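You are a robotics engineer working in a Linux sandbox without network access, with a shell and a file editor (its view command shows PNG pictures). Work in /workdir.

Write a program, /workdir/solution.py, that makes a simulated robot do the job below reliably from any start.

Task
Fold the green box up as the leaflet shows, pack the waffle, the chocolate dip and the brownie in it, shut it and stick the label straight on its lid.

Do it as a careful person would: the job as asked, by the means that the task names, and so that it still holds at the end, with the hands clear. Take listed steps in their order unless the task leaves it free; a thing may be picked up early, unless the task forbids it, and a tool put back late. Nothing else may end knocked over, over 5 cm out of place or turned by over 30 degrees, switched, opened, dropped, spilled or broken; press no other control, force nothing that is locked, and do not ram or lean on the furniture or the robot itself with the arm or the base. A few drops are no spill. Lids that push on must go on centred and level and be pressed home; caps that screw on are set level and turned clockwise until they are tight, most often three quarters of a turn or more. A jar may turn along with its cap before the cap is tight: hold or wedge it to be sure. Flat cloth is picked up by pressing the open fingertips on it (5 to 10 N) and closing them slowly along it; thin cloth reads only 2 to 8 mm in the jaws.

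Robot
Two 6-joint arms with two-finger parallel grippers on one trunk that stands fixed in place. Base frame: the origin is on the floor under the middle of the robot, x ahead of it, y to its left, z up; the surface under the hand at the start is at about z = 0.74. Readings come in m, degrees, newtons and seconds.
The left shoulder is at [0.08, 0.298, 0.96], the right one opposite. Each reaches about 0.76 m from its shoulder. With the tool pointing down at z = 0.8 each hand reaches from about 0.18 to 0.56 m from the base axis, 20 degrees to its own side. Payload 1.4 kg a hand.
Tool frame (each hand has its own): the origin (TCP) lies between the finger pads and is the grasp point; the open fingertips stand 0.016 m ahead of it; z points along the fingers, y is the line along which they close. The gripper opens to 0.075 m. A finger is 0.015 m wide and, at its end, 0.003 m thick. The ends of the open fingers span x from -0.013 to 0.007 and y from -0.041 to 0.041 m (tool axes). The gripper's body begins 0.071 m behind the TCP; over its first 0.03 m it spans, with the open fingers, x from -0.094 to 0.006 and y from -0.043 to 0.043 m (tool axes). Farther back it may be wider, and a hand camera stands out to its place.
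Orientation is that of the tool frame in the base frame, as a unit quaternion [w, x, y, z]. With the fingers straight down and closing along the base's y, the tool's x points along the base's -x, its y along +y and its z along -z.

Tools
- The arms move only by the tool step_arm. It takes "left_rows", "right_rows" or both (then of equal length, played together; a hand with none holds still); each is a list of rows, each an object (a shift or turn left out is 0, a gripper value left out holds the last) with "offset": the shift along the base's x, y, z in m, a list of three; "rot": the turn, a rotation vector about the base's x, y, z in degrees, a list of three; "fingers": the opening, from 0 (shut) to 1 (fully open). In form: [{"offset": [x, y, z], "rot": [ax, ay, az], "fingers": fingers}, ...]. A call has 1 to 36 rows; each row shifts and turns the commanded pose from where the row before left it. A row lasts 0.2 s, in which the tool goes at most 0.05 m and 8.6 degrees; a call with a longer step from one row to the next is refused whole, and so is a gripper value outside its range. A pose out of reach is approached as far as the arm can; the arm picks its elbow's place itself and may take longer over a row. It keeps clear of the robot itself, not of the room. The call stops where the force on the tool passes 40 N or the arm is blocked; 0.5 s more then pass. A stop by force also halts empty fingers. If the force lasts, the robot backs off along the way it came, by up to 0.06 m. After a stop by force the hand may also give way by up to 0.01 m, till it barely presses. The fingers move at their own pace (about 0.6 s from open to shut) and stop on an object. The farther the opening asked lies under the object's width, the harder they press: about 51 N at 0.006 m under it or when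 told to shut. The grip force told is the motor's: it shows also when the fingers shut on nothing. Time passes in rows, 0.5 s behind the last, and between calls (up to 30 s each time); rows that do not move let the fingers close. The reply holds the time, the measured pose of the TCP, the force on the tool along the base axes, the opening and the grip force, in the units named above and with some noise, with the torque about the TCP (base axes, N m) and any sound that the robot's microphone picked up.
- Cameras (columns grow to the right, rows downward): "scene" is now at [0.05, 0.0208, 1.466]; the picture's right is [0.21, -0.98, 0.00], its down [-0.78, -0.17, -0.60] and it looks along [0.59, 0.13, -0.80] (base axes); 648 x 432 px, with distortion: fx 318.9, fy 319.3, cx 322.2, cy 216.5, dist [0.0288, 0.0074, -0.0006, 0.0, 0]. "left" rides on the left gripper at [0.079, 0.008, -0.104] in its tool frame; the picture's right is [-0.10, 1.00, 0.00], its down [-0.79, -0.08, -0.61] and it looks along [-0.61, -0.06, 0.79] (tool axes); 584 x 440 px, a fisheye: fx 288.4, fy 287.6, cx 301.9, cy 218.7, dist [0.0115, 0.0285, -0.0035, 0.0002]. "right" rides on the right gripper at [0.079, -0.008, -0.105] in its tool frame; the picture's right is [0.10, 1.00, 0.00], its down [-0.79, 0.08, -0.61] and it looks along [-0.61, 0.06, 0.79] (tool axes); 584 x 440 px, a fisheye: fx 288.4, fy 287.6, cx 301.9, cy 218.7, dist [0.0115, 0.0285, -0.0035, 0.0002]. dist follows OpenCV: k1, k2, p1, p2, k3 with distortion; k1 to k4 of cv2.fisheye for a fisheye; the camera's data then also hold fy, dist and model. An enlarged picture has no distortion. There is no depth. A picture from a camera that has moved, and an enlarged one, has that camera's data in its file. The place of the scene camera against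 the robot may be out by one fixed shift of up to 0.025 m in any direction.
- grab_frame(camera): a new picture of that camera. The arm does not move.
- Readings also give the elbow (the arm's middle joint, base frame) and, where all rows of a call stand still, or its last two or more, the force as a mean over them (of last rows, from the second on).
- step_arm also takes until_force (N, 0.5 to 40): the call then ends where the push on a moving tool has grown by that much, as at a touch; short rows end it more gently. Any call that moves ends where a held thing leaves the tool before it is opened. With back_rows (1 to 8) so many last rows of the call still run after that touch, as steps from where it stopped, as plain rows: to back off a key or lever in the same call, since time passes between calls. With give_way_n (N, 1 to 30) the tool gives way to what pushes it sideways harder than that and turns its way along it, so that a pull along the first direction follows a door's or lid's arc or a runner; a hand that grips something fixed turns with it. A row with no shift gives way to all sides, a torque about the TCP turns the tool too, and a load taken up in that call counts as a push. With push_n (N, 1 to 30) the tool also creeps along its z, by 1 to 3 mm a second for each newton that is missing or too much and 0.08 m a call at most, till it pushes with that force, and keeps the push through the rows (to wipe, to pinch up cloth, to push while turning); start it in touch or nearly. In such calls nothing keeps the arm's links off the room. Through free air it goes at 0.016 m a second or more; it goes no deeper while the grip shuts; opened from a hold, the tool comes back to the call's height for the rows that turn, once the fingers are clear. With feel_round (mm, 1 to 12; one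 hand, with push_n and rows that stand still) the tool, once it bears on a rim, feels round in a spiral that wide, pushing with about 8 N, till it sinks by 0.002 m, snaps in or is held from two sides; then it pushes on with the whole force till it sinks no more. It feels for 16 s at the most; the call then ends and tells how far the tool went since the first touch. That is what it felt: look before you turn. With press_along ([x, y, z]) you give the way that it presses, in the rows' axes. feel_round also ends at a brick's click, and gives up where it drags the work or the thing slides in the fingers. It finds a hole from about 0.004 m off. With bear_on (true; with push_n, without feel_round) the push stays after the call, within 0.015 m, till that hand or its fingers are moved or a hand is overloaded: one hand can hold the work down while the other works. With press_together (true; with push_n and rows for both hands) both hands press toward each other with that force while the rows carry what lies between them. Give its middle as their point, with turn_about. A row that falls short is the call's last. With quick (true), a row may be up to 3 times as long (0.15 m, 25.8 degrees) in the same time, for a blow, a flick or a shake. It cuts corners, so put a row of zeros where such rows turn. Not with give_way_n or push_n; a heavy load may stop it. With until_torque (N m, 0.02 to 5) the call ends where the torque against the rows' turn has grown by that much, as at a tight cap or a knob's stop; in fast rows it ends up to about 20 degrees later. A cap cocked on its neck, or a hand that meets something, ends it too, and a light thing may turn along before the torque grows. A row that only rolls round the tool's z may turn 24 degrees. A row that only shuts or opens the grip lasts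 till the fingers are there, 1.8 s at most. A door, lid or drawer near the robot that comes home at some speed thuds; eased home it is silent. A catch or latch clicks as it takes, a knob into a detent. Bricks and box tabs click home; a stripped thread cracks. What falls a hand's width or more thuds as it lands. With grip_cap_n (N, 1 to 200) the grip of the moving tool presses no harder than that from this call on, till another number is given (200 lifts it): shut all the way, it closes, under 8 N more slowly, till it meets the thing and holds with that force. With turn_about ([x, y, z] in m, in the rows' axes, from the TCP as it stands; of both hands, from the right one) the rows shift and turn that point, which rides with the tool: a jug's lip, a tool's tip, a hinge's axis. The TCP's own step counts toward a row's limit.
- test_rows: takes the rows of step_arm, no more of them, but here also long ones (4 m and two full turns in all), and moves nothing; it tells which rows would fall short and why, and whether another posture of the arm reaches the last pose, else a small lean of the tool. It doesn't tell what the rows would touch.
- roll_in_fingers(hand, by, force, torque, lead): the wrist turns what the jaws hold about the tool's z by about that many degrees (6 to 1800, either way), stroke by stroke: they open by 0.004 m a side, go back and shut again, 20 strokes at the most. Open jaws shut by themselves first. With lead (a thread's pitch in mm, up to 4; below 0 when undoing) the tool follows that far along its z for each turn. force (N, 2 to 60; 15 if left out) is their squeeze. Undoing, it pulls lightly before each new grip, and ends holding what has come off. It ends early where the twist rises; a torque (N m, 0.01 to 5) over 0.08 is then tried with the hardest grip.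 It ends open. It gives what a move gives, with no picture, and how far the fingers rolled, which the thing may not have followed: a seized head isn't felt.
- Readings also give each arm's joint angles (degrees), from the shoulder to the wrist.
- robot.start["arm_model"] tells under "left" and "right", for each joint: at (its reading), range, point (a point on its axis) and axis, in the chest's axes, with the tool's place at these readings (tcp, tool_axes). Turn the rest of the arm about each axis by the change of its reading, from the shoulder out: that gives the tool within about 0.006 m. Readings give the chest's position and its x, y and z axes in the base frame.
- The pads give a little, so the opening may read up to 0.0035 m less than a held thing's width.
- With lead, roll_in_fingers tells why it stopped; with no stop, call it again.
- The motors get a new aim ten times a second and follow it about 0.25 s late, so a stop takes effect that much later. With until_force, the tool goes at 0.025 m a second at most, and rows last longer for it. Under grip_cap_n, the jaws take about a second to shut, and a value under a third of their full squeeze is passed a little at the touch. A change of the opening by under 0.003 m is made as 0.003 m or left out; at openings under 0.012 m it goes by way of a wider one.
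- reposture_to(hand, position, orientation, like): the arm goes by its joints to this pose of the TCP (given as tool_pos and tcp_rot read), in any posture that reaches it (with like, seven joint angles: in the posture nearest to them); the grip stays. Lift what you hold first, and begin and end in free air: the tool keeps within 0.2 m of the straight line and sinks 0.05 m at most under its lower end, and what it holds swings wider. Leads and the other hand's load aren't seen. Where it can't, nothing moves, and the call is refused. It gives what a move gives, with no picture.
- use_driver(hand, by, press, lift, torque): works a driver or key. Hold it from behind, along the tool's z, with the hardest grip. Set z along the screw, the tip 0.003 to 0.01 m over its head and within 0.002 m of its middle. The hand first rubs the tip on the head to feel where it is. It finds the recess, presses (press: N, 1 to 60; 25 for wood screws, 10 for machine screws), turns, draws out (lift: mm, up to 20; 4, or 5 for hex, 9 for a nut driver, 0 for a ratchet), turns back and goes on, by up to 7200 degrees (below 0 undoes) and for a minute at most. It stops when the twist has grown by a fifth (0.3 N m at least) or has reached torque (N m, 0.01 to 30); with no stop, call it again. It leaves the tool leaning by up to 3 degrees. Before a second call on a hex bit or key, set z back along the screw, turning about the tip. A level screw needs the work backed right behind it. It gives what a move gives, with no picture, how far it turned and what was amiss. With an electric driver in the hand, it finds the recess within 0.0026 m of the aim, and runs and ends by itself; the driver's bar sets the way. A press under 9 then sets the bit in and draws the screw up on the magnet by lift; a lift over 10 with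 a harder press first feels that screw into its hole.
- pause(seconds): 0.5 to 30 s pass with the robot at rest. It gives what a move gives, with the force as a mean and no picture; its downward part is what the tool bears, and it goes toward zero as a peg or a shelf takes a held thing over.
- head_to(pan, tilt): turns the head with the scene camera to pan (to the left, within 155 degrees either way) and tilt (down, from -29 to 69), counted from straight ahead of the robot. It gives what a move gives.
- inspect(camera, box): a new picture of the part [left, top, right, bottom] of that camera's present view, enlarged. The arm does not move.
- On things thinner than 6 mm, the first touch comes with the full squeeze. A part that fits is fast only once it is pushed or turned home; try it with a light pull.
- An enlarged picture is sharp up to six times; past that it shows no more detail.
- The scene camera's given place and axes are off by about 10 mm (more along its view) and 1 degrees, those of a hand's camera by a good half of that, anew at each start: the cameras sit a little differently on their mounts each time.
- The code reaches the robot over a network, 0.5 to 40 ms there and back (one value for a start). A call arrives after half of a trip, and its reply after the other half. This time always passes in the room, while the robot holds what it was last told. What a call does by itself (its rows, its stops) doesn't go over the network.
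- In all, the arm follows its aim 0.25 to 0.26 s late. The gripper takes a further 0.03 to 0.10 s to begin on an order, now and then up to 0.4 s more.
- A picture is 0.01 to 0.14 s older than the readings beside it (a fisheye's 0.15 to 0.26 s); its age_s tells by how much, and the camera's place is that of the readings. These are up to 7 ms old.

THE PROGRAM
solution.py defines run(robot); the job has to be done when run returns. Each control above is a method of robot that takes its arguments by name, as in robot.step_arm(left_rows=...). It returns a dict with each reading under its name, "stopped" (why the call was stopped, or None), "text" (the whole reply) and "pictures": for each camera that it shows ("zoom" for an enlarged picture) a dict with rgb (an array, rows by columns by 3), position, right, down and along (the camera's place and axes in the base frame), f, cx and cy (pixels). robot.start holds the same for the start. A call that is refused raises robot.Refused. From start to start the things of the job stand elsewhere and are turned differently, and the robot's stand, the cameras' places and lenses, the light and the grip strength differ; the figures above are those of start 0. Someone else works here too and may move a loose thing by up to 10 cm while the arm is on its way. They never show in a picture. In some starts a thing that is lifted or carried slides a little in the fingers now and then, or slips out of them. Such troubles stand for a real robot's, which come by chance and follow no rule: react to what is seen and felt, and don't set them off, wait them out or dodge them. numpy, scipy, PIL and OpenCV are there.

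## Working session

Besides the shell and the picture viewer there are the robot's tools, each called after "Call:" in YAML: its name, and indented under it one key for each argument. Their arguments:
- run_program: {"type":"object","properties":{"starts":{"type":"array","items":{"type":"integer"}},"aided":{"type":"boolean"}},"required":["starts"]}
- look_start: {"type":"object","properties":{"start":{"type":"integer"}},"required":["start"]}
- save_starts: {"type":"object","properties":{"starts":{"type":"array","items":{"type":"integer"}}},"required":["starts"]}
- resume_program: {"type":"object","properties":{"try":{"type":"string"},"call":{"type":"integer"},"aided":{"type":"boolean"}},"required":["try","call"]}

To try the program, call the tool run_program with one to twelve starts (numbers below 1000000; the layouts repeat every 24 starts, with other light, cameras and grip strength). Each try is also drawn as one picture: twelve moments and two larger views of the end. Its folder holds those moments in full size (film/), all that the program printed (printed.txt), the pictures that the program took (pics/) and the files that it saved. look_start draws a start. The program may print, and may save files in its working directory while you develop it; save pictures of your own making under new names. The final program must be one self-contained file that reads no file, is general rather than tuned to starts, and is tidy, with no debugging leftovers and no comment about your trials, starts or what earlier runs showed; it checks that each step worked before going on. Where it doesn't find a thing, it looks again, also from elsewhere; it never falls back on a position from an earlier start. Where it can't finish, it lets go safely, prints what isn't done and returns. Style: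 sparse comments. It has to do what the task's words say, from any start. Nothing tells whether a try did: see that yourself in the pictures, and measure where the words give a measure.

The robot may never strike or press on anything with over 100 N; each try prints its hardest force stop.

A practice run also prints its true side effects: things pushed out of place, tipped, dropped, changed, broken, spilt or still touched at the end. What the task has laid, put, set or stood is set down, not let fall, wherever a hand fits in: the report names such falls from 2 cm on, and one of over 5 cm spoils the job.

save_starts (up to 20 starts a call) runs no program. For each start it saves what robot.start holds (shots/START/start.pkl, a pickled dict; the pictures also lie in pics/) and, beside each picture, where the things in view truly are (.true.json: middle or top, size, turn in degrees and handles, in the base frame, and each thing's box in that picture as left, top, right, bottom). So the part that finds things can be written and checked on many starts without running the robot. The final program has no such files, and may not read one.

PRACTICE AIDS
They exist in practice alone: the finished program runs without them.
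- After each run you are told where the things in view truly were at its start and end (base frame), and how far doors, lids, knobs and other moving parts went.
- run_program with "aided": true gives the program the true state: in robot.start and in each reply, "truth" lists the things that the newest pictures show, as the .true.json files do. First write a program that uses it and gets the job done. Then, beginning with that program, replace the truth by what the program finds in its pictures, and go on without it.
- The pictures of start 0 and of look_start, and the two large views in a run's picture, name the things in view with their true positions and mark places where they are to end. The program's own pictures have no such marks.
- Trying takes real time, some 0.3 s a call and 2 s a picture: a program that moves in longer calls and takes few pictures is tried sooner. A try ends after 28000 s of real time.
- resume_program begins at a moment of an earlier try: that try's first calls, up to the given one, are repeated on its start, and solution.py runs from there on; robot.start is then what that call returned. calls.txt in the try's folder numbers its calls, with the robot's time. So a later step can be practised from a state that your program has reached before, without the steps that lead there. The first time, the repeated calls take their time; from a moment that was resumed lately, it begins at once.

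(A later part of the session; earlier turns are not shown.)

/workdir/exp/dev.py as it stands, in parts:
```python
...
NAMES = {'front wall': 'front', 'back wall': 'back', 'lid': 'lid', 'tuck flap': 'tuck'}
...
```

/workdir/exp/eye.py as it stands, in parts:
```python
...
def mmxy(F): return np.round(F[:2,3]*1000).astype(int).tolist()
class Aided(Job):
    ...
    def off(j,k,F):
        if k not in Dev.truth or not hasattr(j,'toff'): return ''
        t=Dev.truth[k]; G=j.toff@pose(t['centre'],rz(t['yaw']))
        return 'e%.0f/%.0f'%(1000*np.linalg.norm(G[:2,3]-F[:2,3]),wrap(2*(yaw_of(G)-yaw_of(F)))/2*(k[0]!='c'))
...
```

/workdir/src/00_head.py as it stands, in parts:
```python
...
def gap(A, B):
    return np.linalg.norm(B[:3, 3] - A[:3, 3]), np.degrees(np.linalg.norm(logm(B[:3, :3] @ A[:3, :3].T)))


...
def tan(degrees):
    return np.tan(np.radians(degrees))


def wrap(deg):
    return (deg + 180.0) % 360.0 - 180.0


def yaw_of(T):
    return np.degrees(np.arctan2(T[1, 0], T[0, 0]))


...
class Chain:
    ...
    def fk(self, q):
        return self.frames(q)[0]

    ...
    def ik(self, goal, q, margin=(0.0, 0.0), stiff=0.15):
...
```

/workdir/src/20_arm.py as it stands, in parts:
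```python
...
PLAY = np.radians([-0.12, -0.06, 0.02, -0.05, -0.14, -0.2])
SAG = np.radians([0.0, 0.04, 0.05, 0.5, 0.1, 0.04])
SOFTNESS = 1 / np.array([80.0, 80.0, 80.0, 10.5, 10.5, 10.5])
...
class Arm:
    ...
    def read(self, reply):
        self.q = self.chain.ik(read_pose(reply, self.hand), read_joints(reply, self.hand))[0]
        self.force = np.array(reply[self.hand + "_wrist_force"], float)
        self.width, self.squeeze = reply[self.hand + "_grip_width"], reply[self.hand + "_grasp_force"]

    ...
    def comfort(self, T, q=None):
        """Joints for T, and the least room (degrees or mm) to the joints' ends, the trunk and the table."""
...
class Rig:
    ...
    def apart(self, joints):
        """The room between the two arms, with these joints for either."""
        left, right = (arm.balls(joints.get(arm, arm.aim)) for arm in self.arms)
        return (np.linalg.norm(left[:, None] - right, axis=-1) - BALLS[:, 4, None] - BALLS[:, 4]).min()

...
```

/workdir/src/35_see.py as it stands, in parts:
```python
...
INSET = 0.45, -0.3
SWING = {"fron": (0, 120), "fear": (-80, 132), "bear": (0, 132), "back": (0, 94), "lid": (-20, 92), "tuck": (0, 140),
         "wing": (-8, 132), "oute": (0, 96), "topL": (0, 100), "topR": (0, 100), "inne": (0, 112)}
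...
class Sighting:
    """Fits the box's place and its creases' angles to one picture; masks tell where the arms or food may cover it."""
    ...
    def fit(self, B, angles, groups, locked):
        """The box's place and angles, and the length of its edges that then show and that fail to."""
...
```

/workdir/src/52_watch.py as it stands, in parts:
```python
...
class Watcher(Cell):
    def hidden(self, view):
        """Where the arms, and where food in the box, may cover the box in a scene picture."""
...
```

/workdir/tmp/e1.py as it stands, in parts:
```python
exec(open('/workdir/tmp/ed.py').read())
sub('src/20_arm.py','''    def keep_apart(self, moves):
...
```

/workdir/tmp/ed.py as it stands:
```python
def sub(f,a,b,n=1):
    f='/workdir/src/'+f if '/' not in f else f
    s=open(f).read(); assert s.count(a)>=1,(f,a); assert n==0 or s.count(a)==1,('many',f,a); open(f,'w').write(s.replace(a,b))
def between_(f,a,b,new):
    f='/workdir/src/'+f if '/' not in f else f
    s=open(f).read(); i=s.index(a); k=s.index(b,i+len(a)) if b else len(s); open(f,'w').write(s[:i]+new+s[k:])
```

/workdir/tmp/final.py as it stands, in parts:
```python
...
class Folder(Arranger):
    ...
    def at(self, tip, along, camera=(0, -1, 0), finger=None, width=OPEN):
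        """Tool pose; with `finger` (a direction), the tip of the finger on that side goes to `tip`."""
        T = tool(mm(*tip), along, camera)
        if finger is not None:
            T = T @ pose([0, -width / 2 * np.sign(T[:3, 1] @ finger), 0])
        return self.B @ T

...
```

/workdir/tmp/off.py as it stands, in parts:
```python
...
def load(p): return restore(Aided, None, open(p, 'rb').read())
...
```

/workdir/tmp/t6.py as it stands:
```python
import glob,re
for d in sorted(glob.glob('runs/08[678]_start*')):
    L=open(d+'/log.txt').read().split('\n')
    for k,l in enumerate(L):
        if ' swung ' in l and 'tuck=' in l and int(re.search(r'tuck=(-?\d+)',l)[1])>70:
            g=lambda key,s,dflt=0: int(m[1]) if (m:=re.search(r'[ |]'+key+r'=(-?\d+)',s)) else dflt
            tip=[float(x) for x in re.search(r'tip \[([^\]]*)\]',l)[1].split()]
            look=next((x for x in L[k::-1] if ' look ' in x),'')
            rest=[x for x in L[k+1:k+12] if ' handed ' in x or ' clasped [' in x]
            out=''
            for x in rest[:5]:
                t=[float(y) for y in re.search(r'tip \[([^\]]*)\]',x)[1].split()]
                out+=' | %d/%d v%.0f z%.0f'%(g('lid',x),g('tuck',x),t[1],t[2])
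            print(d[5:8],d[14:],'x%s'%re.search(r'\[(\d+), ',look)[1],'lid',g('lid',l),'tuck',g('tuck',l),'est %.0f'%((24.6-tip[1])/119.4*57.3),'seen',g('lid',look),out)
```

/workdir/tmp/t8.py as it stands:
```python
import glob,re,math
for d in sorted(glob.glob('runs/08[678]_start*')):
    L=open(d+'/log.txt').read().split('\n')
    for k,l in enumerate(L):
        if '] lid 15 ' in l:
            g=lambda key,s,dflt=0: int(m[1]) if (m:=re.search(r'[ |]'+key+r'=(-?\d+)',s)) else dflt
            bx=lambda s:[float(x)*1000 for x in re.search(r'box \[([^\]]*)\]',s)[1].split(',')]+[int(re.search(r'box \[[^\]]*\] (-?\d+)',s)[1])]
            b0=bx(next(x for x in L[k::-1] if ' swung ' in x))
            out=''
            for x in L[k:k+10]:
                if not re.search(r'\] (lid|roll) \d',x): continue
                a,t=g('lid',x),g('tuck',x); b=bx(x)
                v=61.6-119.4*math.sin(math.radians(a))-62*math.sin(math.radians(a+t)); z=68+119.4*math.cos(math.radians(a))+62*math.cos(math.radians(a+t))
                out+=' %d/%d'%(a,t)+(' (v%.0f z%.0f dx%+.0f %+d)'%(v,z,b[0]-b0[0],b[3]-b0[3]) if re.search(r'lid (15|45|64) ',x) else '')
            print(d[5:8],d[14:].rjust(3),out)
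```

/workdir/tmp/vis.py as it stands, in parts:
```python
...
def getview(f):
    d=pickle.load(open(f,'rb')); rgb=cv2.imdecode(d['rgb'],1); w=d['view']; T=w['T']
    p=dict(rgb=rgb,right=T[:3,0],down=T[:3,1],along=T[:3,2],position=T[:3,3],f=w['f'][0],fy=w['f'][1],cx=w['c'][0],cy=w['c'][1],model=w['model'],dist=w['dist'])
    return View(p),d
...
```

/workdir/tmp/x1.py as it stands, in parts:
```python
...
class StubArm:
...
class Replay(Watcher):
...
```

View /workdir/tmp/out.jpg

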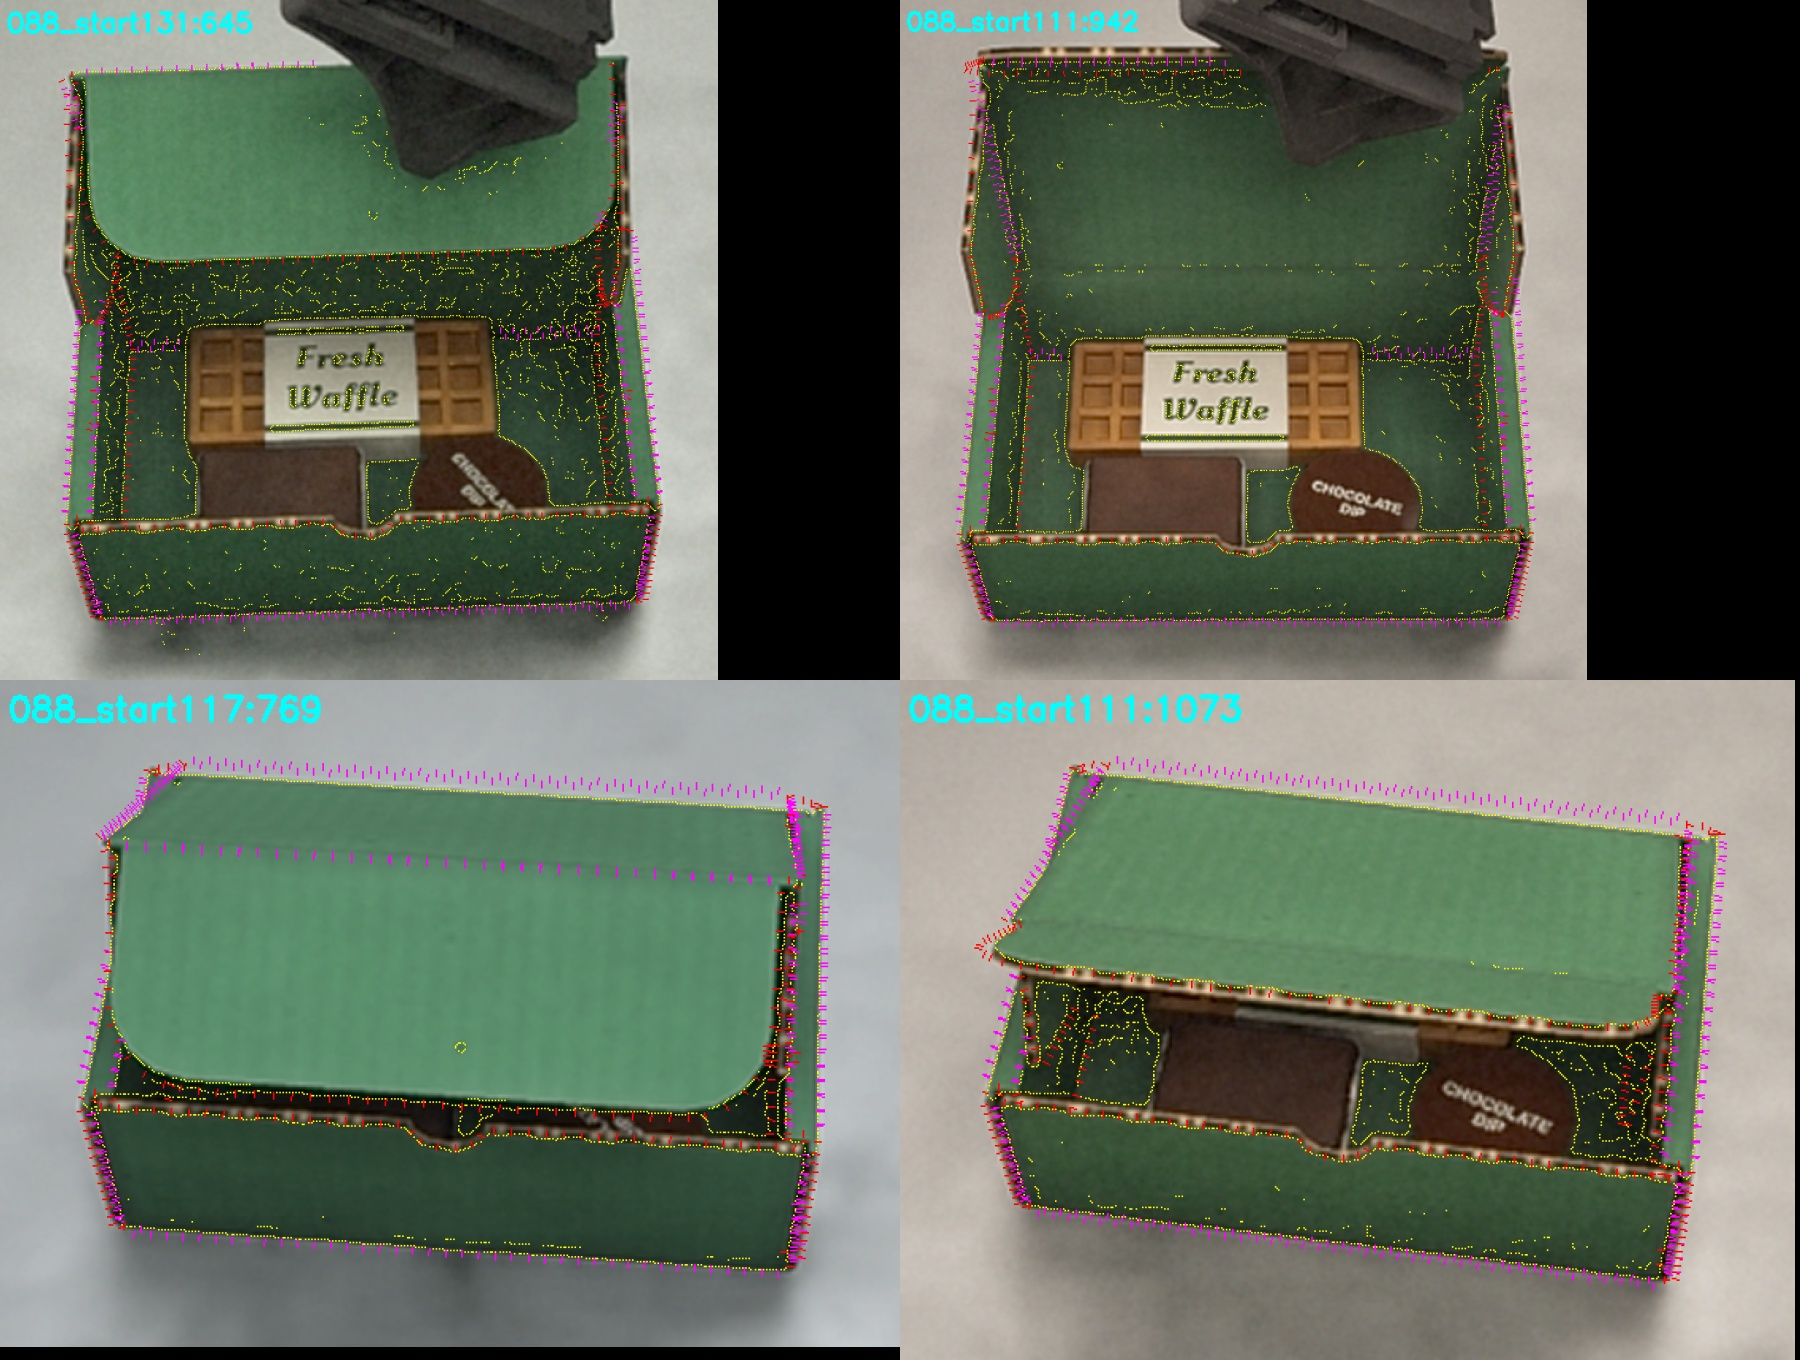

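```bash
cd /workdir && export OMP_NUM_THREADS=1 && python3 - <<'E'
exec(open('/workdir/tmp/ed.py').read())
sub('35_see.py','"tuck": (0, 140)','"tuck": (-28, 140)')
E
cat > tmp/d6.py <<'E'
NOMAIN=1
exec(open('/workdir/tmp/x1.py').read())
for run in sys.argv[1:]:
  for f in sorted(glob.glob('runs/%s/v*.pkl'%run)):
    v,d=getview(f)
    if d['tag']!='look' or 'front' not in d['locked']: continue
    j=Replay(); j.B,j.angles=d['before']; j.locked=d['locked']; j.arms=[StubArm(*x) for x in d['arms']]
    G=['lid tuck' if g=='tuck' else g for g in d['groups']]
    flat={n for n in ('wingL','wingR','tuck') if j.angles[n]==0 and n not in ' '.join(G)}
    t=time.time(); B,A,th,mi=Sighting(v,*j.hidden(v)).fit(j.B,j.angles,G,j.locked|flat); B0,A0=d['after']
    T={n:d['truth'][k]['now'] for k,n in NAMES.items() if k in d['truth']}
    e=np.r_[(B[:2,3]-B0[:2,3])*1000,wrap(yaw_of(B)-yaw_of(B0))]
    print(run[9:],d['call'],','.join(G),'%.0fs'%(time.time()-t),np.round(e,1),' '.join('%s %.0f(%.0f)%s'%(n,A[n],A0[n],'/%.0f'%T[n] if n in T else '') for n in ('lid','tuck','wingL','wingR') if n not in flat),'%.0f/%.0f'%(th,mi),flush=True)
E
(python3 tmp/d6.py 088_start115 088_start116 088_start131 088_start108 088_start117 > tmp/d6a.txt 2>&1 &) ; (python3 tmp/d6.py 088_start109 088_start143 088_start128 088_start111 > tmp/d6b.txt 2>&1 &) ; python3 tmp/t6.py | cut -c1-170 | tail -32; python3 tmp/t8.py | cut -c1-200 | tail -24
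```

```text
086 76 x439 lid 2 tuck 83 est 2 seen 0  | 4/88 v40 z189 | 4/104 v42 z176 | 4/119 v43 z165 | 2/125 v42 z162 | 3/132 v43 z162
086 77 x434 lid 1 tuck 86 est 4 seen 3  | 6/93 v29 z178 | 3/104 v37 z174 | 3/115 v38 z163 | 3/119 v38 z163 | 4/125 v41 z163
086 83 x450 lid 0 tuck 87 est 2 seen 2  | 4/89 v35 z187 | 2/103 v46 z178 | 6/114 v43 z165 | 6/116 v42 z164 | 6/120 v44 z166
086 84 x437 lid 2 tuck 84 est 4 seen 0  | 6/88 v33 z187 | 3/106 v39 z174 | 2/116 v40 z166 | 2/121 v41 z164 | 4/126 v42 z165
086 86 x448 lid 4 tuck 80 est 1 seen 0  | 6/85 v39 z190 | 3/108 v46 z177 | 1/118 v44 z166 | 2/125 v42 z162 | 4/132 v44 z162
086 87 x443 lid 2 tuck 83 est 4 seen 3  | 5/83 v36 z188 | 2/100 v41 z177 | 3/114 v41 z165 | 3/117 v40 z164 | 4/122 v42 z164
087 104 x438 lid 6 tuck 79 est 6 seen 4  | 8/85 v31 z188 | 7/107 v36 z173 | 6/116 v36 z168 | 4/122 v36 z165 | 4/127 v40 z165
087 107 x451 lid -2 tuck 88 est 2 seen 0  | 1/52 v32 z188 | -4/52 v42 z185 | -8/52 v51 z180 | -1/46 v56 z180 | -1/44 v47 z170
087 88 x442 lid -1 tuck 88 est 2 seen 0  | 3/86 v36 z187 | 1/96 v46 z181 | 1/110 v44 z167 | 3/113 v42 z165 | 5/116 v43 z166
087 89 x443 lid 4 tuck 82 est 6 seen 4  | 8/84 v27 z185 | 4/102 v36 z174 | 6/110 v37 z164 | 7/112 v35 z164 | 8/116 v38 z164
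087 90 x429 lid 1 tuck 84 est 3 seen 3  | 6/85 v34 z186 | 2/102 v41 z176 | 5/112 v42 z165 | 5/117 v41 z163 | 6/121 v42 z163
087 93 x435 lid -5 tuck 93 est -1 seen 0  | -2/66 v36 z188 | -1/50 v44 z181 | -1/47 v45 z170 | -1/46 v38 z161
087 94 x442 lid 1 tuck 84 est 2 seen 0  | 7/94 v31 z176 | 0/105 v44 z175 | 2/114 v41 z165 | 3/116 v41 z164 | 4/120 v44 z165
087 95 x444 lid 1 tuck 84 est 2 seen 0  | 4/88 v37 z187 | 1/103 v42 z177 | 2/115 v40 z166 | 3/116 v41 z166 | 4/120 v44 z166
087 96 x439 lid 3 tuck 83 est 4 seen 4  | 7/86 v32 z189 | 5/104 v36 z176 | 5/118 v37 z166 | 2/124 v36 z162 | 4/132 v40 z163
088 108 x438 lid 7 tuck 80 est 6 seen 4  | 9/79 v33 z189 | 8/102 v35 z174 | 9/117 v35 z165 | 6/121 v35 z164 | 4/128 v37 z162
088 109 x441 lid 0 tuck 86 est 3 seen 2  | 4/90 v35 z185 | 0/101 v43 z180 | 3/115 v40 z165 | 3/117 v38 z165 | 4/122 v41 z166
088 111 x447 lid 0 tuck 85 est 5 seen 4  | 1/51 v35 z177 | -1/50 v39 z176 | -2/50 v43 z175 | 0/50 v43 z174
088 111 x451 lid -2 tuck 86 est 2 seen 0  | 3/50 v31 z167 | 2/50 v44 z181 | 2/50 v38 z164 | 2/46 v39 z163 | 0/36 v44 z166
088 111 x446 lid -1 tuck 86 est 4 seen 4  | 3/50 v29 z167 | 2/50 v40 z174 | 2/50 v36 z162 | 3/47 v37 z161 | 2/34 v43 z166
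088 111 x447 lid -1 tuck 86 est 6 seen 6  | 3/50 v31 z177 | 2/50 v34 z174 | 3/50 v33 z165 | 4/47 v34 z165 | 3/38 v35 z162
088 115 x439 lid 5 tuck 79 est 6 seen 4  | 11/86 v23 z178 | 6/101 v34 z173 | 7/111 v33 z164 | 6/114 v33 z163 | 8/119 v34 z163
088 116 x442 lid 1 tuck 84 est 3 seen 0  | 5/85 v36 z191 | 3/102 v41 z180 | 4/120 v40 z165 | 1/124 v39 z163 | 3/132 v42 z163
088 117 x444 lid -1 tuck 87 est 3 seen 3  | 3/86 v35 z187 | 3/95 v41 z177 | 5/107 v41 z164 | 6/110 v42 z164 | 7/116 v45 z164
088 128 x447 lid 4 tuck 81 est 4 seen 4  | 8/82 v32 z187 | 5/102 v39 z174 | 5/114 v40 z166 | 3/118 v39 z163 | 5/123 v40 z164
088 131 x459 lid 1 tuck 85 est 4 seen 3  | 6/88 v33 z182 | 4/100 v39 z174 | 6/108 v37 z164 | 6/112 v38 z164 | 8/117 v40 z163
088 131 x467 lid -1 tuck 85 est 1 seen 0  | -1/85 v45 z189 | -2/91 v58 z188 | -3/92 v69 z187 | -5/92 v62 z183 | -2/62 v63 z176
088 131 x459 lid -4 tuck 88 est -0 seen 0  | -2/79 v43 z183 | -2/78 v48 z182 | -3/90 v53 z178 | -8/91 v51 z178 | -3/84 v50 z186
088 131 x465 lid -3 tuck 86 est -1 seen 0  | -3/84 v50 z186 | -3/84 v52 z183 | -3/97 v47 z179 | 1/99 v57 z176 | 4/104 v52 z169
088 143 x440 lid 1 tuck 85 est 4 seen 3  | 7/90 v28 z180 | 1/102 v40 z176 | 3/114 v40 z164 | 4/117 v41 z164 | 5/122 v42 z164
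086  76  15/138 (v3 z128 dx+0 +0) 31/138 46/138 (v-20 z89 dx-1 +0) 67/138 (v-22 z58 dx+1 +0) 68/119 73/102 80/98 91/88
086  77  18/130 (v-8 z129 dx+3 +0) 38/126 52/126 (v-35 z80 dx-1 -1) 67/125 (v-35 z54 dx+0 +0) 66/104 69/104 79/99
086  83  25/129 (v-16 z120 dx+10 -4) 47/125 59/124 (v-38 z68 dx+5 -4) 74/122 (v-36 z41 dx+8 -4) 74/102 82/96 86/94 91/88
086  84  19/132 (v-7 z127 dx+3 -1) 35/132 49/132 (v-27 z84 dx+2 -1) 67/132 (v-28 z56 dx+4 -1) 70/107 74/102 81/98 91/88
086  86  18/136 (v-2 z126 dx+6 +1) 39/132 53/132 (v-28 z78 dx+2 +1) 71/132 (v-27 z50 dx+4 +1) 70/109 77/100 84/95 91/89
086  87  16/134 (v-2 z129 dx-1 -1) 34/133 48/134 (v-25 z86 dx+1 -1) 67/134 (v-26 z57 dx+3 -1) 69/116 70/103 79/99 91/88
087 104  16/135 (v-1 z129 dx+2 +0) 33/134 49/134 (v-25 z84 dx+2 +0) 69/135 (v-25 z54 dx+4 +0) 73/115 70/103 80/98 91/88
087 107  9/35 (v-0 z231 dx-9 -6) 16/47 29/53 (v-58 z181 dx+0 -5) 70/22 (v-113 z107 dx+17 -3) 69/8 75/-17 82/-49 89/-69
087  88  18/128 (v-10 z130 dx+5 +0) 35/128 50/128 (v-32 z83 dx+6 +0) 69/128 (v-32 z51 dx+11 +0) 68/104 73/102 79/99 91/88
087  89  23/116 (v-26 z131 dx+7 +1) 49/105 58/103 (v-60 z73 dx+10 +1) 70/104 (v-57 z47 dx+16 +2) 66/105 75/101 81/97 91/88
087  90  27/121 (v-25 z122 dx+6 +1) 46/117 55/115 (v-47 z75 dx+9 +2) 72/109 (v-51 z43 dx+10 +2) 68/104 78/99 83/96 91/88
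087  93  7/31 (v9 z235 dx-6 -16) 9/51 13/75 (v-27 z187 dx-19 -9)
087  94  24/129 (v-15 z122 dx+7 +1) 44/126 57/126 (v-35 z71 dx+4 +1) 71/124 (v-35 z47 dx+8 +1) 73/102 80/98 84/95 91/88
087  95  20/136 (v-4 z124 dx+2 -1) 36/135 50/136 (v-23 z83 dx+2 -1) 69/136 (v-24 z55 dx+4 -1) 69/116 73/102 79/99 91/88
087  96  17/131 (v-6 z130 dx+1 -1) 33/131 49/132 (v-27 z84 dx+2 -1) 68/132 (v-28 z54 dx+3 -1) 71/110 73/102 80/98 91/88
088 108  16/134 (v-2 z129 dx-3 -2) 32/133 46/134 (v-24 z89 dx-4 -2) 67/134 (v-26 z57 dx-1 -1) 70/115 71/103 80/98 91/88
088 109  19/128 (v-11 z129 dx+3 -1) 38/127 52/128 (v-32 z80 dx+0 -1) 70/127 (v-32 z50 dx+2 +0) 69/105 74/101 81/98 91/88
088 111  12/35 (v-9 z227 dx+3 -4) 26/35 43/34 (v-80 z169 dx+7 -2) 67/26 (v-110 z111 dx+16 -1) 64/23 67/4 75/-29 89/-59
088 115  19/122 (v-16 z133 dx+2 +1) 39/118 52/118 (v-43 z80 dx+4 +1) 71/116 (v-44 z45 dx+11 +2) 66/105 70/103 76/100 91/88
088 116  16/139 (v2 z127 dx-1 -1) 32/139 46/139 (v-19 z89 dx-6 -1) 64/139 (v-21 z63 dx-5 -1) 65/119 70/103 78/100 91/89
088 117  27/113 (v-32 z127 dx+12 -5) 50/104 58/103 (v-60 z73 dx+16 -4) 59/107 (v-56 z69 dx+25 -3) 73/71 80/69 83/69 78/74
088 128  19/128 (v-11 z129 dx+1 +0) 38/124 52/124 (v-37 z80 dx+1 +0) 69/123 (v-37 z50 dx+4 +0) 65/105 70/104 79/99 91/88
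088 131  21/126 (v-15 z127 dx-5 -1) 36/127 52/128 (v-32 z80 dx-3 -1) 69/127 (v-33 z51 dx+2 -1) 69/104 73/102 78/99 91/88
088 143  22/124 (v-18 z127 dx+4 +1) 42/121 55/121 (v-41 z75 dx+3 +1) 72/120 (v-39 z44 dx+8 +1) 69/104 77/100 82/96 91/88
```

```bash
cd /workdir && export OMP_NUM_THREADS=1 && cat > tmp/t9.py <<'E'
exec(open('/workdir/tmp/off.py').read())
for d in sorted(glob.glob('runs/08[678]_start*')):
    if not os.path.exists(d+'/ck_free.pkl') or not os.path.exists(d+'/ck_right.pkl'): continue
    j=load(d+'/ck_free.pkl'); R,L=j.right,j.left; out=[]
    qL=L.chain.ik(L.told,L.aim)[0]
    for lean in (-10,-5,0):
        T=j.at((64,18,16),(-tan(lean),tan(36),-1),finger=(-1,0,0),width=0.05); q=R.comfort(T)[0]
        out.append('%3.0f/%3.0f'%(1000*j.apart({R:q}),1000*j.apart({R:q,L:qL})))
    yaw=wrap(yaw_of(L.T)-yaw_of(j.B)-90)
    k=load(d+'/ck_right.pkl'); a=k.right
    print(d[5:8],d[14:].rjust(3),mmxy(j.B) if 0 else np.round(j.B[:2,3]*1000),'%.0f'%yaw_of(j.B),'Lyaw %.0f'%yaw,*out,'drift',np.degrees(a.aim-PLAY*a.way-a.q).round(1),np.degrees(k.left.aim-PLAY*k.left.way-k.left.q).round(1))
E
python3 tmp/t9.py
```

```text
086  76 [433.  42.] -86 Lyaw -170   9/ 19  25/ 35  41/ 52 drift [ 0.8 -0.4 -0.7 -0.2  1.4 -0.6] [ 0.1 -0.  -1.2  1.4 -0.2 -1.1]
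086  77 [424.  89.] -86 Lyaw -172  16/ 30  32/ 46  49/ 62 drift [ 0.4 -0.2  0.3 -0.6  0.1  0.1] [ 0.5  0.3 -1.2  1.9 -0.1 -0.5]
086  78 [425. 111.] -91 Lyaw -167   6/  9  22/ 26  38/ 42 drift [ 2.7 -1.8 -2.1  1.7  0.8 -0.5] [ 0.4 -0.6 -0.4  1.6 -0.1 -0.8]
086  80 [427.  42.] -88 Lyaw -171   0/  9  17/ 26  33/ 42 drift [ 4.  -1.3  0.8 -2.8  5.6  0.2] [ 0.   0.2 -0.4  0.2  0.3 -0.5]
086  81 [431.  40.] -86 Lyaw -174  11/ 19  28/ 36  44/ 52 drift [-0.3 -0.2 -0.6  0.2  0.7 -0.6] [ 0.7 -2.   0.8 -0.7  0.4  0.6]
086  82 [430.  49.] -92 Lyaw -165   9/ 18  25/ 34  41/ 50 drift [ 2.7 -0.8 -0.  -1.3  3.9  0.7] [-0.5  0.1 -0.9  1.7  0.  -1.7]
086  83 [427.  40.] -86 Lyaw -171  -1/ 13  16/ 30  32/ 46 drift [ 1.2 -0.1 -0.5 -0.8  2.3 -0.4] [-0.2 -0.7  0.4  0.7  0.1 -1.5]
086  84 [428.  42.] -90 Lyaw -170  -1/  5  15/ 22  31/ 38 drift [ 0.  -0.1  0.4 -1.1  0.5 -0.4] [ 0.8 -0.2 -1.7  2.6  0.5 -0.5]
086  85 [427.  58.] -84 Lyaw -170   9/ 17  25/ 34  41/ 50 drift [-0.5 -0.8  0.4 -0.2  0.2 -0.2] [ 0.5  0.5 -0.4  0.3 -0.  -0. ]
086  86 [426.  45.] -84 Lyaw -171  12/ 21  28/ 37  45/ 53 drift [ 0.5 -0.4 -0.3  0.1 -0.   0.5] [-0.4 -1.1  1.   0.7 -0.2 -1.8]
086  87 [428.  47.] -90 Lyaw -170  10/ 16  26/ 32  42/ 49 drift [ 1.5 -0.5 -2.3  1.6  0.4  0.3] [ 0.8  0.2 -0.5  0.7  0.1 -0.6]
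087 104 [427.  36.] -85 Lyaw -170  -0/  6  16/ 22  32/ 39 drift [ 1.7 -0.2  1.9 -0.8  2.2  1.1] [ 0.2  0.2 -0.3 -0.1 -0.1 -0.1]
087 107 [429.  43.] -86 Lyaw -169  -8/  9   9/ 25  25/ 41 drift [ 2.7  0.1 -1.  -1.   4.   0.5] [-0.6 -0.5  0.2  1.5  0.1 -1.8]
087  88 [437.  66.] -89 Lyaw -172   3/ 11  18/ 28  35/ 44 drift [ 0.1  0.4  1.  -2.   1.9 -0.7] [ 0.3 -0.9  0.4  1.7  0.1 -1.3]
087  89 [425.  45.] -87 Lyaw -173  12/ 20  29/ 37  45/ 54 drift [ 1.3 -0.2  0.4 -1.1  1.3  0.6] [ 0.3 -0.9  0.5  0.8  0.1 -0.7]
087  90 [427.  45.] -87 Lyaw -171   4/ 11  20/ 28  37/ 45 drift [ 2.7  0.2 -0.  -1.6  3.3  0.6] [ 0.7  0.7 -1.   0.7  0.3 -0.2]
087  91 [427.  43.] -91 Lyaw -168   0/  6  17/ 23  33/ 40 drift [ 3.5 -0.9  0.2 -1.9  4.7  0.3] [ 0.5  0.3 -1.3  1.  -0.1 -0.4]
087  92 [425.  45.] -91 Lyaw -166  -0/  4  15/ 21  31/ 37 drift [ 1.8  0.7  0.6 -0.9  2.9  0.6] [-0.1  0.3 -0.9  1.3  0.1 -1.6]
087  93 [430.  56.] -84 Lyaw -170  -2/  8  14/ 25  31/ 42 drift [ 3.7 -0.8  0.9 -2.8  5.2 -0.3] [-0.1  0.2 -1.1  1.1 -0.2 -1.1]
087  94 [426.  43.] -89 Lyaw -169  -7/  3   9/ 19  25/ 36 drift [ 4.8 -1.2  1.7 -4.2  6.5  0.6] [-0.5 -0.3 -0.5  1.6 -0.3 -1.5]
087  95 [431.  65.] -91 Lyaw -172   9/ 20  25/ 36  42/ 52 drift [ 0.6 -0.5  0.2 -0.3  0.7 -0.2] [ 0.2 -0.5 -0.2  1.9  0.1 -1.2]
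087  96 [431.  87.] -89 Lyaw -168   6/ 10  22/ 26  38/ 43 drift [ 1.2 -1.6  2.3 -1.4  1.3 -0.1] [ 0.2  1.1 -0.4  1.1  0.8  0.8]
088 108 [430.  37.] -86 Lyaw -171  -8/  9   9/ 25  25/ 41 drift [ 1.  -0.6  0.4 -1.1  1.8 -0.4] [ 0.1  0.3 -1.2  1.6 -0.1 -1. ]
088 109 [438.  72.] -88 Lyaw -170  16/ 24  32/ 40  48/ 57 drift [-0.1 -1.1  0.8 -0.4  0.1  0.1] [ 0.2 -0.4 -0.1  1.3 -0.  -1. ]
088 111 [428.  45.] -87 Lyaw -172   9/ 27  25/ 42  41/ 58 drift [-0.2 -0.4 -0.7  0.8 -0.2  0.1] [ 0.8  0.2 -1.4  2.3  0.2 -0.1]
088 115 [430.  37.] -92 Lyaw -170   4/ 12  20/ 29  36/ 45 drift [ 3.  -0.2 -1.1 -1.2  4.3  0.1] [ 0.1 -0.5 -0.6  1.5 -0.  -1.2]
088 116 [422.  43.] -91 Lyaw -168   1/  6  16/ 23  32/ 40 drift [ 1.5 -0.4  0.3 -1.2  2.5 -0.5] [-0.5 -0.7  0.   1.2 -0.2 -1.7]
088 117 [430.  43.] -89 Lyaw -170   0/  6  16/ 23  32/ 40 drift [ 1.3 -0.6  1.  -1.5  2.1 -0.4] [-0.1 -0.1  0.  -0.  -0.1 -0.2]
088 123 [417.  46.] -91 Lyaw -165 -11/ -4   5/ 12  22/ 29 drift [ 7.  -2.1  1.2 -4.7  9.7  0.4] [-0.6  0.7 -1.1  1.3  0.3 -2. ]
088 128 [423.  44.] -88 Lyaw -173  10/ 19  27/ 36  43/ 52 drift [ 1.2  0.1 -0.6 -0.5  1.5  0.2] [-0.  -0.7 -0.3  1.6  0.  -1. ]
088 131 [425.  45.] -84 Lyaw -170   5/ 16  21/ 33  38/ 49 drift [ 2.6 -0.  -0.5 -1.4  3.3  0.6] [-0.3  0.  -0.6  1.4 -0.3 -1.7]
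088 143 [447.  63.] -98 Lyaw -164   3/  5  19/ 22  35/ 38 drift [ 0.7 -1.2  1.3 -0.8 -0.1  0.1] [-0.3 -1.4  0.1  1.9  0.2 -1.9]
```

```bash
cd /workdir && export OMP_NUM_THREADS=1 && cat > tmp/t10.py <<'E'
exec(open('/workdir/tmp/off.py').read())
for d in sorted(glob.glob('runs/088_start*')):
    j=load(d+'/ck_end.pkl'); M=pickle.load(open(d+'/moves.pkl','rb')); out=[]
    for m in M:
        hand,told,P,q,F,tq,aim,way,n,goal,strain=m[:11]
        a=j.left if hand=='left' else j.right; lead=(SOFTNESS+SAG)*strain
        o=gap(a.chain.fk(aim),a.chain.fk(aim+lead))[0]
        if o>0.2 or np.abs(lead).max()>np.radians(21): out.append((n,hand[0],round(o*1000),round(np.degrees(np.abs(lead).max()),1)))
    print(d[14:],len(out),out[:3],out[-3:])
E
python3 tmp/t10.py | cut -c1-230; cat tmp/d6a.txt tmp/d6b.txt | awk '{print}' | head -70
```

```text
108 0 [] []
109 1 [(472, 'l', 161, np.float64(21.8))] [(472, 'l', 161, np.float64(21.8))]
110 0 [] []
111 1 [(356, 'l', 157, np.float64(21.2))] [(356, 'l', 157, np.float64(21.2))]
115 2 [(324, 'l', 151, np.float64(21.5)), (325, 'l', 165, np.float64(22.8))] [(324, 'l', 151, np.float64(21.5)), (325, 'l', 165, np.float64(22.8))]
116 2 [(281, 'r', 198, np.float64(21.2)), (284, 'l', 155, np.float64(21.2))] [(281, 'r', 198, np.float64(21.2)), (284, 'l', 155, np.float64(21.2))]
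117 2 [(292, 'r', 199, np.float64(21.1)), (295, 'l', 160, np.float64(21.5))] [(292, 'r', 199, np.float64(21.1)), (295, 'l', 160, np.float64(21.5))]
123 0 [] []
126 3 [(316, 'r', 223, np.float64(22.4)), (349, 'r', 219, np.float64(22.3)), (402, 'r', 222, np.float64(22.0))] [(316, 'r', 223, np.float64(22.4)), (349, 'r', 219, np.float64(22.3)), (402, 'r', 222, np.float64(22.0))]
128 1 [(319, 'l', 155, np.float64(21.1))] [(319, 'l', 155, np.float64(21.1))]
131 0 [] []
143 3 [(513, 'r', 204, np.float64(21.2)), (516, 'l', 162, np.float64(22.2)), (517, 'l', 161, np.float64(21.2))] [(513, 'r', 204, np.float64(21.2)), (516, 'l', 162, np.float64(22.2)), (517, 'l', 161, np.float64(21.2))]
115 405  0s [ 0. -0. -0.] lid 0(0) 1258/155
115 416  0s [ 0. -0. -0.] lid 0(0)/-1 944/72
115 427  0s [-0.  0.  0.] lid 0(0) 934/120
115 429  0s [-0. -0. -0.] lid 0(0) 928/127
115 471  0s [ 0. -0.  0.] lid 0(0) 939/111
115 475  0s [-0. -0. -0.] lid 0(0) 928/123
115 512  0s [-0.1 -0.  -0. ] lid 1(1) 951/104
115 516  0s [-0.1 -0.  -0. ] lid 1(1) 948/113
115 552  0s [-0.1 -0.  -0. ] lid 0(1) 935/126
115 555  0s [-0.1 -0.  -0. ] lid 1(1) 954/107
115 566  0s [-0.1 -0.   0. ] lid 0(1)/-1 609/36
115 570  0s [-0.1 -0.   0. ] lid 1(1)/-0 795/105
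115 584 wingR 0s [-0.2  0.  -0. ] lid 3(3)/2 wingR 53(53) 780/81
115 603 wingR 0s [-0.2 -0.  -0. ] lid 3(3)/2 wingR 91(91) 752/79
115 608  0s [-0.1  0.   0. ] lid 3(3) wingR 90(90) 1099/159
115 619  0s [-0.1 -0.  -0. ] lid 3(3)/1 wingR 90(90)/86 819/50
115 632 wingL 0s [-0.1 -0.   0. ] lid 3(3)/1 wingL 53(53) wingR 90(90)/86 771/47
115 650 wingL 0s [-0.1 -0.   0. ] lid 4(4)/2 wingL 90(90) wingR 90(90)/86 718/67
115 684 lid tuck 16s [-0.1 -0.   0. ] lid 10(10)/7 tuck 119(120)/120 wingL 91(95)/87 wingR 90(90)/86 967/152
115 698 lid tuck 15s [0. 0. 0.] lid 93(93) tuck 114(85) wingL 89(89) wingR 90(90) 410/111
115 710 lid tuck 14s [ 0.  0. -0.] lid 93(93) tuck 85(85) wingL 88(88) wingR 90(90) 569/120
115 713  0s [ 0. -0. -0.] lid 93(93) tuck 85(85) wingL 88(88) wingR 89(89) 564/125
115 752  0s [ 0.  0. -0.] lid 93(93) tuck 85(85) wingL 88(88) wingR 89(89) 568/127
116 369  0s [-0. -0. -0.] lid -1(-1) 1197/76
116 380  0s [ 0. -0. -0.] lid -1(-1)/-1 791/34
116 389  0s [ 0. -0. -0.] lid -1(-1) 976/85
116 391  0s [ 0.  0. -0.] lid -1(-1) 978/92
116 427  0s [0. 0. 0.] lid -0(-0) 995/74
116 431  0s [-0.  0. -0.] lid -0(-0) 991/79
116 468  0s [-0.1 -0.  -0. ] lid -0(-0) 991/79
116 472  0s [-0.1 -0.  -0. ] lid -0(-0) 985/85
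116 505  0s [-0.3 -0.1  0. ] lid -0(-0) 994/77
116 508  0s [-0.3 -0.1  0. ] lid -0(-0) 998/73
116 516  0s [-0.1 -0.   0. ] lid -0(-0)/-1 645/22
116 520  0s [-0.3  0.   0.1] lid 1(1)/-1 802/61
116 534 wingR 0s [-0.4 -0.   0. ] lid 2(2)/0 wingR 53(53) 768/59
116 553 wingR 0s [-0.4 -0.   0. ] lid 3(3)/1 wingR 88(88) 737/65
116 558  0s [-0.3 -0.  -0. ] lid 3(3) wingR 88(88) 1184/94
116 569  0s [-0.3 -0.  -0. ] lid 3(3)/1 wingR 88(88)/86 814/60
116 579 wingL 0s [-0.4 -0.  -0. ] lid 2(3)/1 wingL 53(53) wingR 88(88)/86 761/73
116 594 wingL 0s [-0.3 -0.   0. ] lid 2(2)/-0 wingL 90(90) wingR 88(88)/86 721/76
116 628 lid tuck 16s [-0.3 -0.   0. ] lid 3(4)/2 tuck 130(130)/132 wingL 90(90)/87 wingR 88(88)/86 1022/156
116 642 lid tuck 15s [-0.1 -0.1 -0. ] lid 93(93) tuck 113(113) wingL 90(90)/89 wingR 84(83) 478/102
116 654 lid tuck 15s [0. 0. 0.] lid 93(93) tuck 113(113) wingL 90(90) wingR 83(83) 505/102
116 657  0s [-0.  0.  0.] lid 93(93) tuck 113(113) wingL 89(89)/89 wingR 83(83) 496/111
116 694  0s [-0. -0.  0.] lid 93(93) tuck 112(112) wingL 89(89)/89 wingR 83(83) 502/111
131 380  0s [ 0. -0. -0.] lid -1(-1) 1185/82
131 389  0s [-0.  0. -0.] lid -1(-1)/-1 851/43
131 396  0s [-0. -0. -0.] lid -1(-1) 976/89
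131 398  0s [ 0.  0. -0.] lid -1(-1) 997/85
131 436  0s [-0.  0. -0.] lid -1(-1) 1003/78
131 440  0s [ 0. -0.  0.] lid -1(-1) 999/78
131 476  0s [-0.1 -0.  -0. ] lid -1(-1) 1007/70
131 480  0s [-0.1 -0.  -0. ] lid -1(-1) 1007/70
131 516  0s [-0.3 -0.1  0. ] lid -1(-1) 1015/66
131 519  0s [-0.3 -0.1  0. ] lid -1(-1) 996/90
131 529  0s [-0.1 -0.   0. ] lid -1(-0)/-1 672/22
131 533  0s [-0.1 -0.   0. ] lid -0(-0)/-1 840/92
131 545 wingR 0s [-0.1 -0.  -0. ] lid 2(2)/1 wingR 53(53) 776/93
131 561 wingR 0s [-0.1 -0.1 -0. ] lid 3(3)/2 wingR 86(86) 713/97
131 576 wingR 1s [-0.2 -0.1 -0. ] lid 3(3)/2 wingR 92(92) 702/110
131 581  0s [-0.2 -0.  -0. ] lid 3(3) wingR 93(93) 1082/181
131 592  0s [ 0. -0.  0.] lid 3(3)/1 wingR 93(93)/91 775/100
131 603 wingL 0s [ 0. -0.  0.] lid 3(3)/1 wingL 54(54) wingR 93(93)/91 736/83
131 616 wingL 1s [-0.  -0.4 -0.2] lid 3(3)/2 wingL 90(90) wingR 93(93)/91 682/110
131 645 lid tuck 17s [ 0.  -0.3 -0.4] lid 9(9)/7 tuck 120(51)/117 wingL 91(95)/86 wingR 94(93)/91 1013/192
131 650 lid tuck 19s [-0.1 -0.  -0. ] lid 4(4) tuck 69(69) wingL 91(91) wingR 94(94) 1014/173
131 659  0s [0.4 0.1 0.1] lid 1(0)/-0 tuck 69(70)/70 wingL 90(94) wingR 94(94)/91 658/62
131 737 lid tuck 19s [-0.  0. -0.] lid -0(-0) tuck 55(55) wingL 91(90) wingR 93(99) 1004/201
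131 749  0s [-0. -0.  0.] lid -1(-1)/-1 tuck 56(56)/56 wingL 90(90) wingR 99(99)/91 645/91
```

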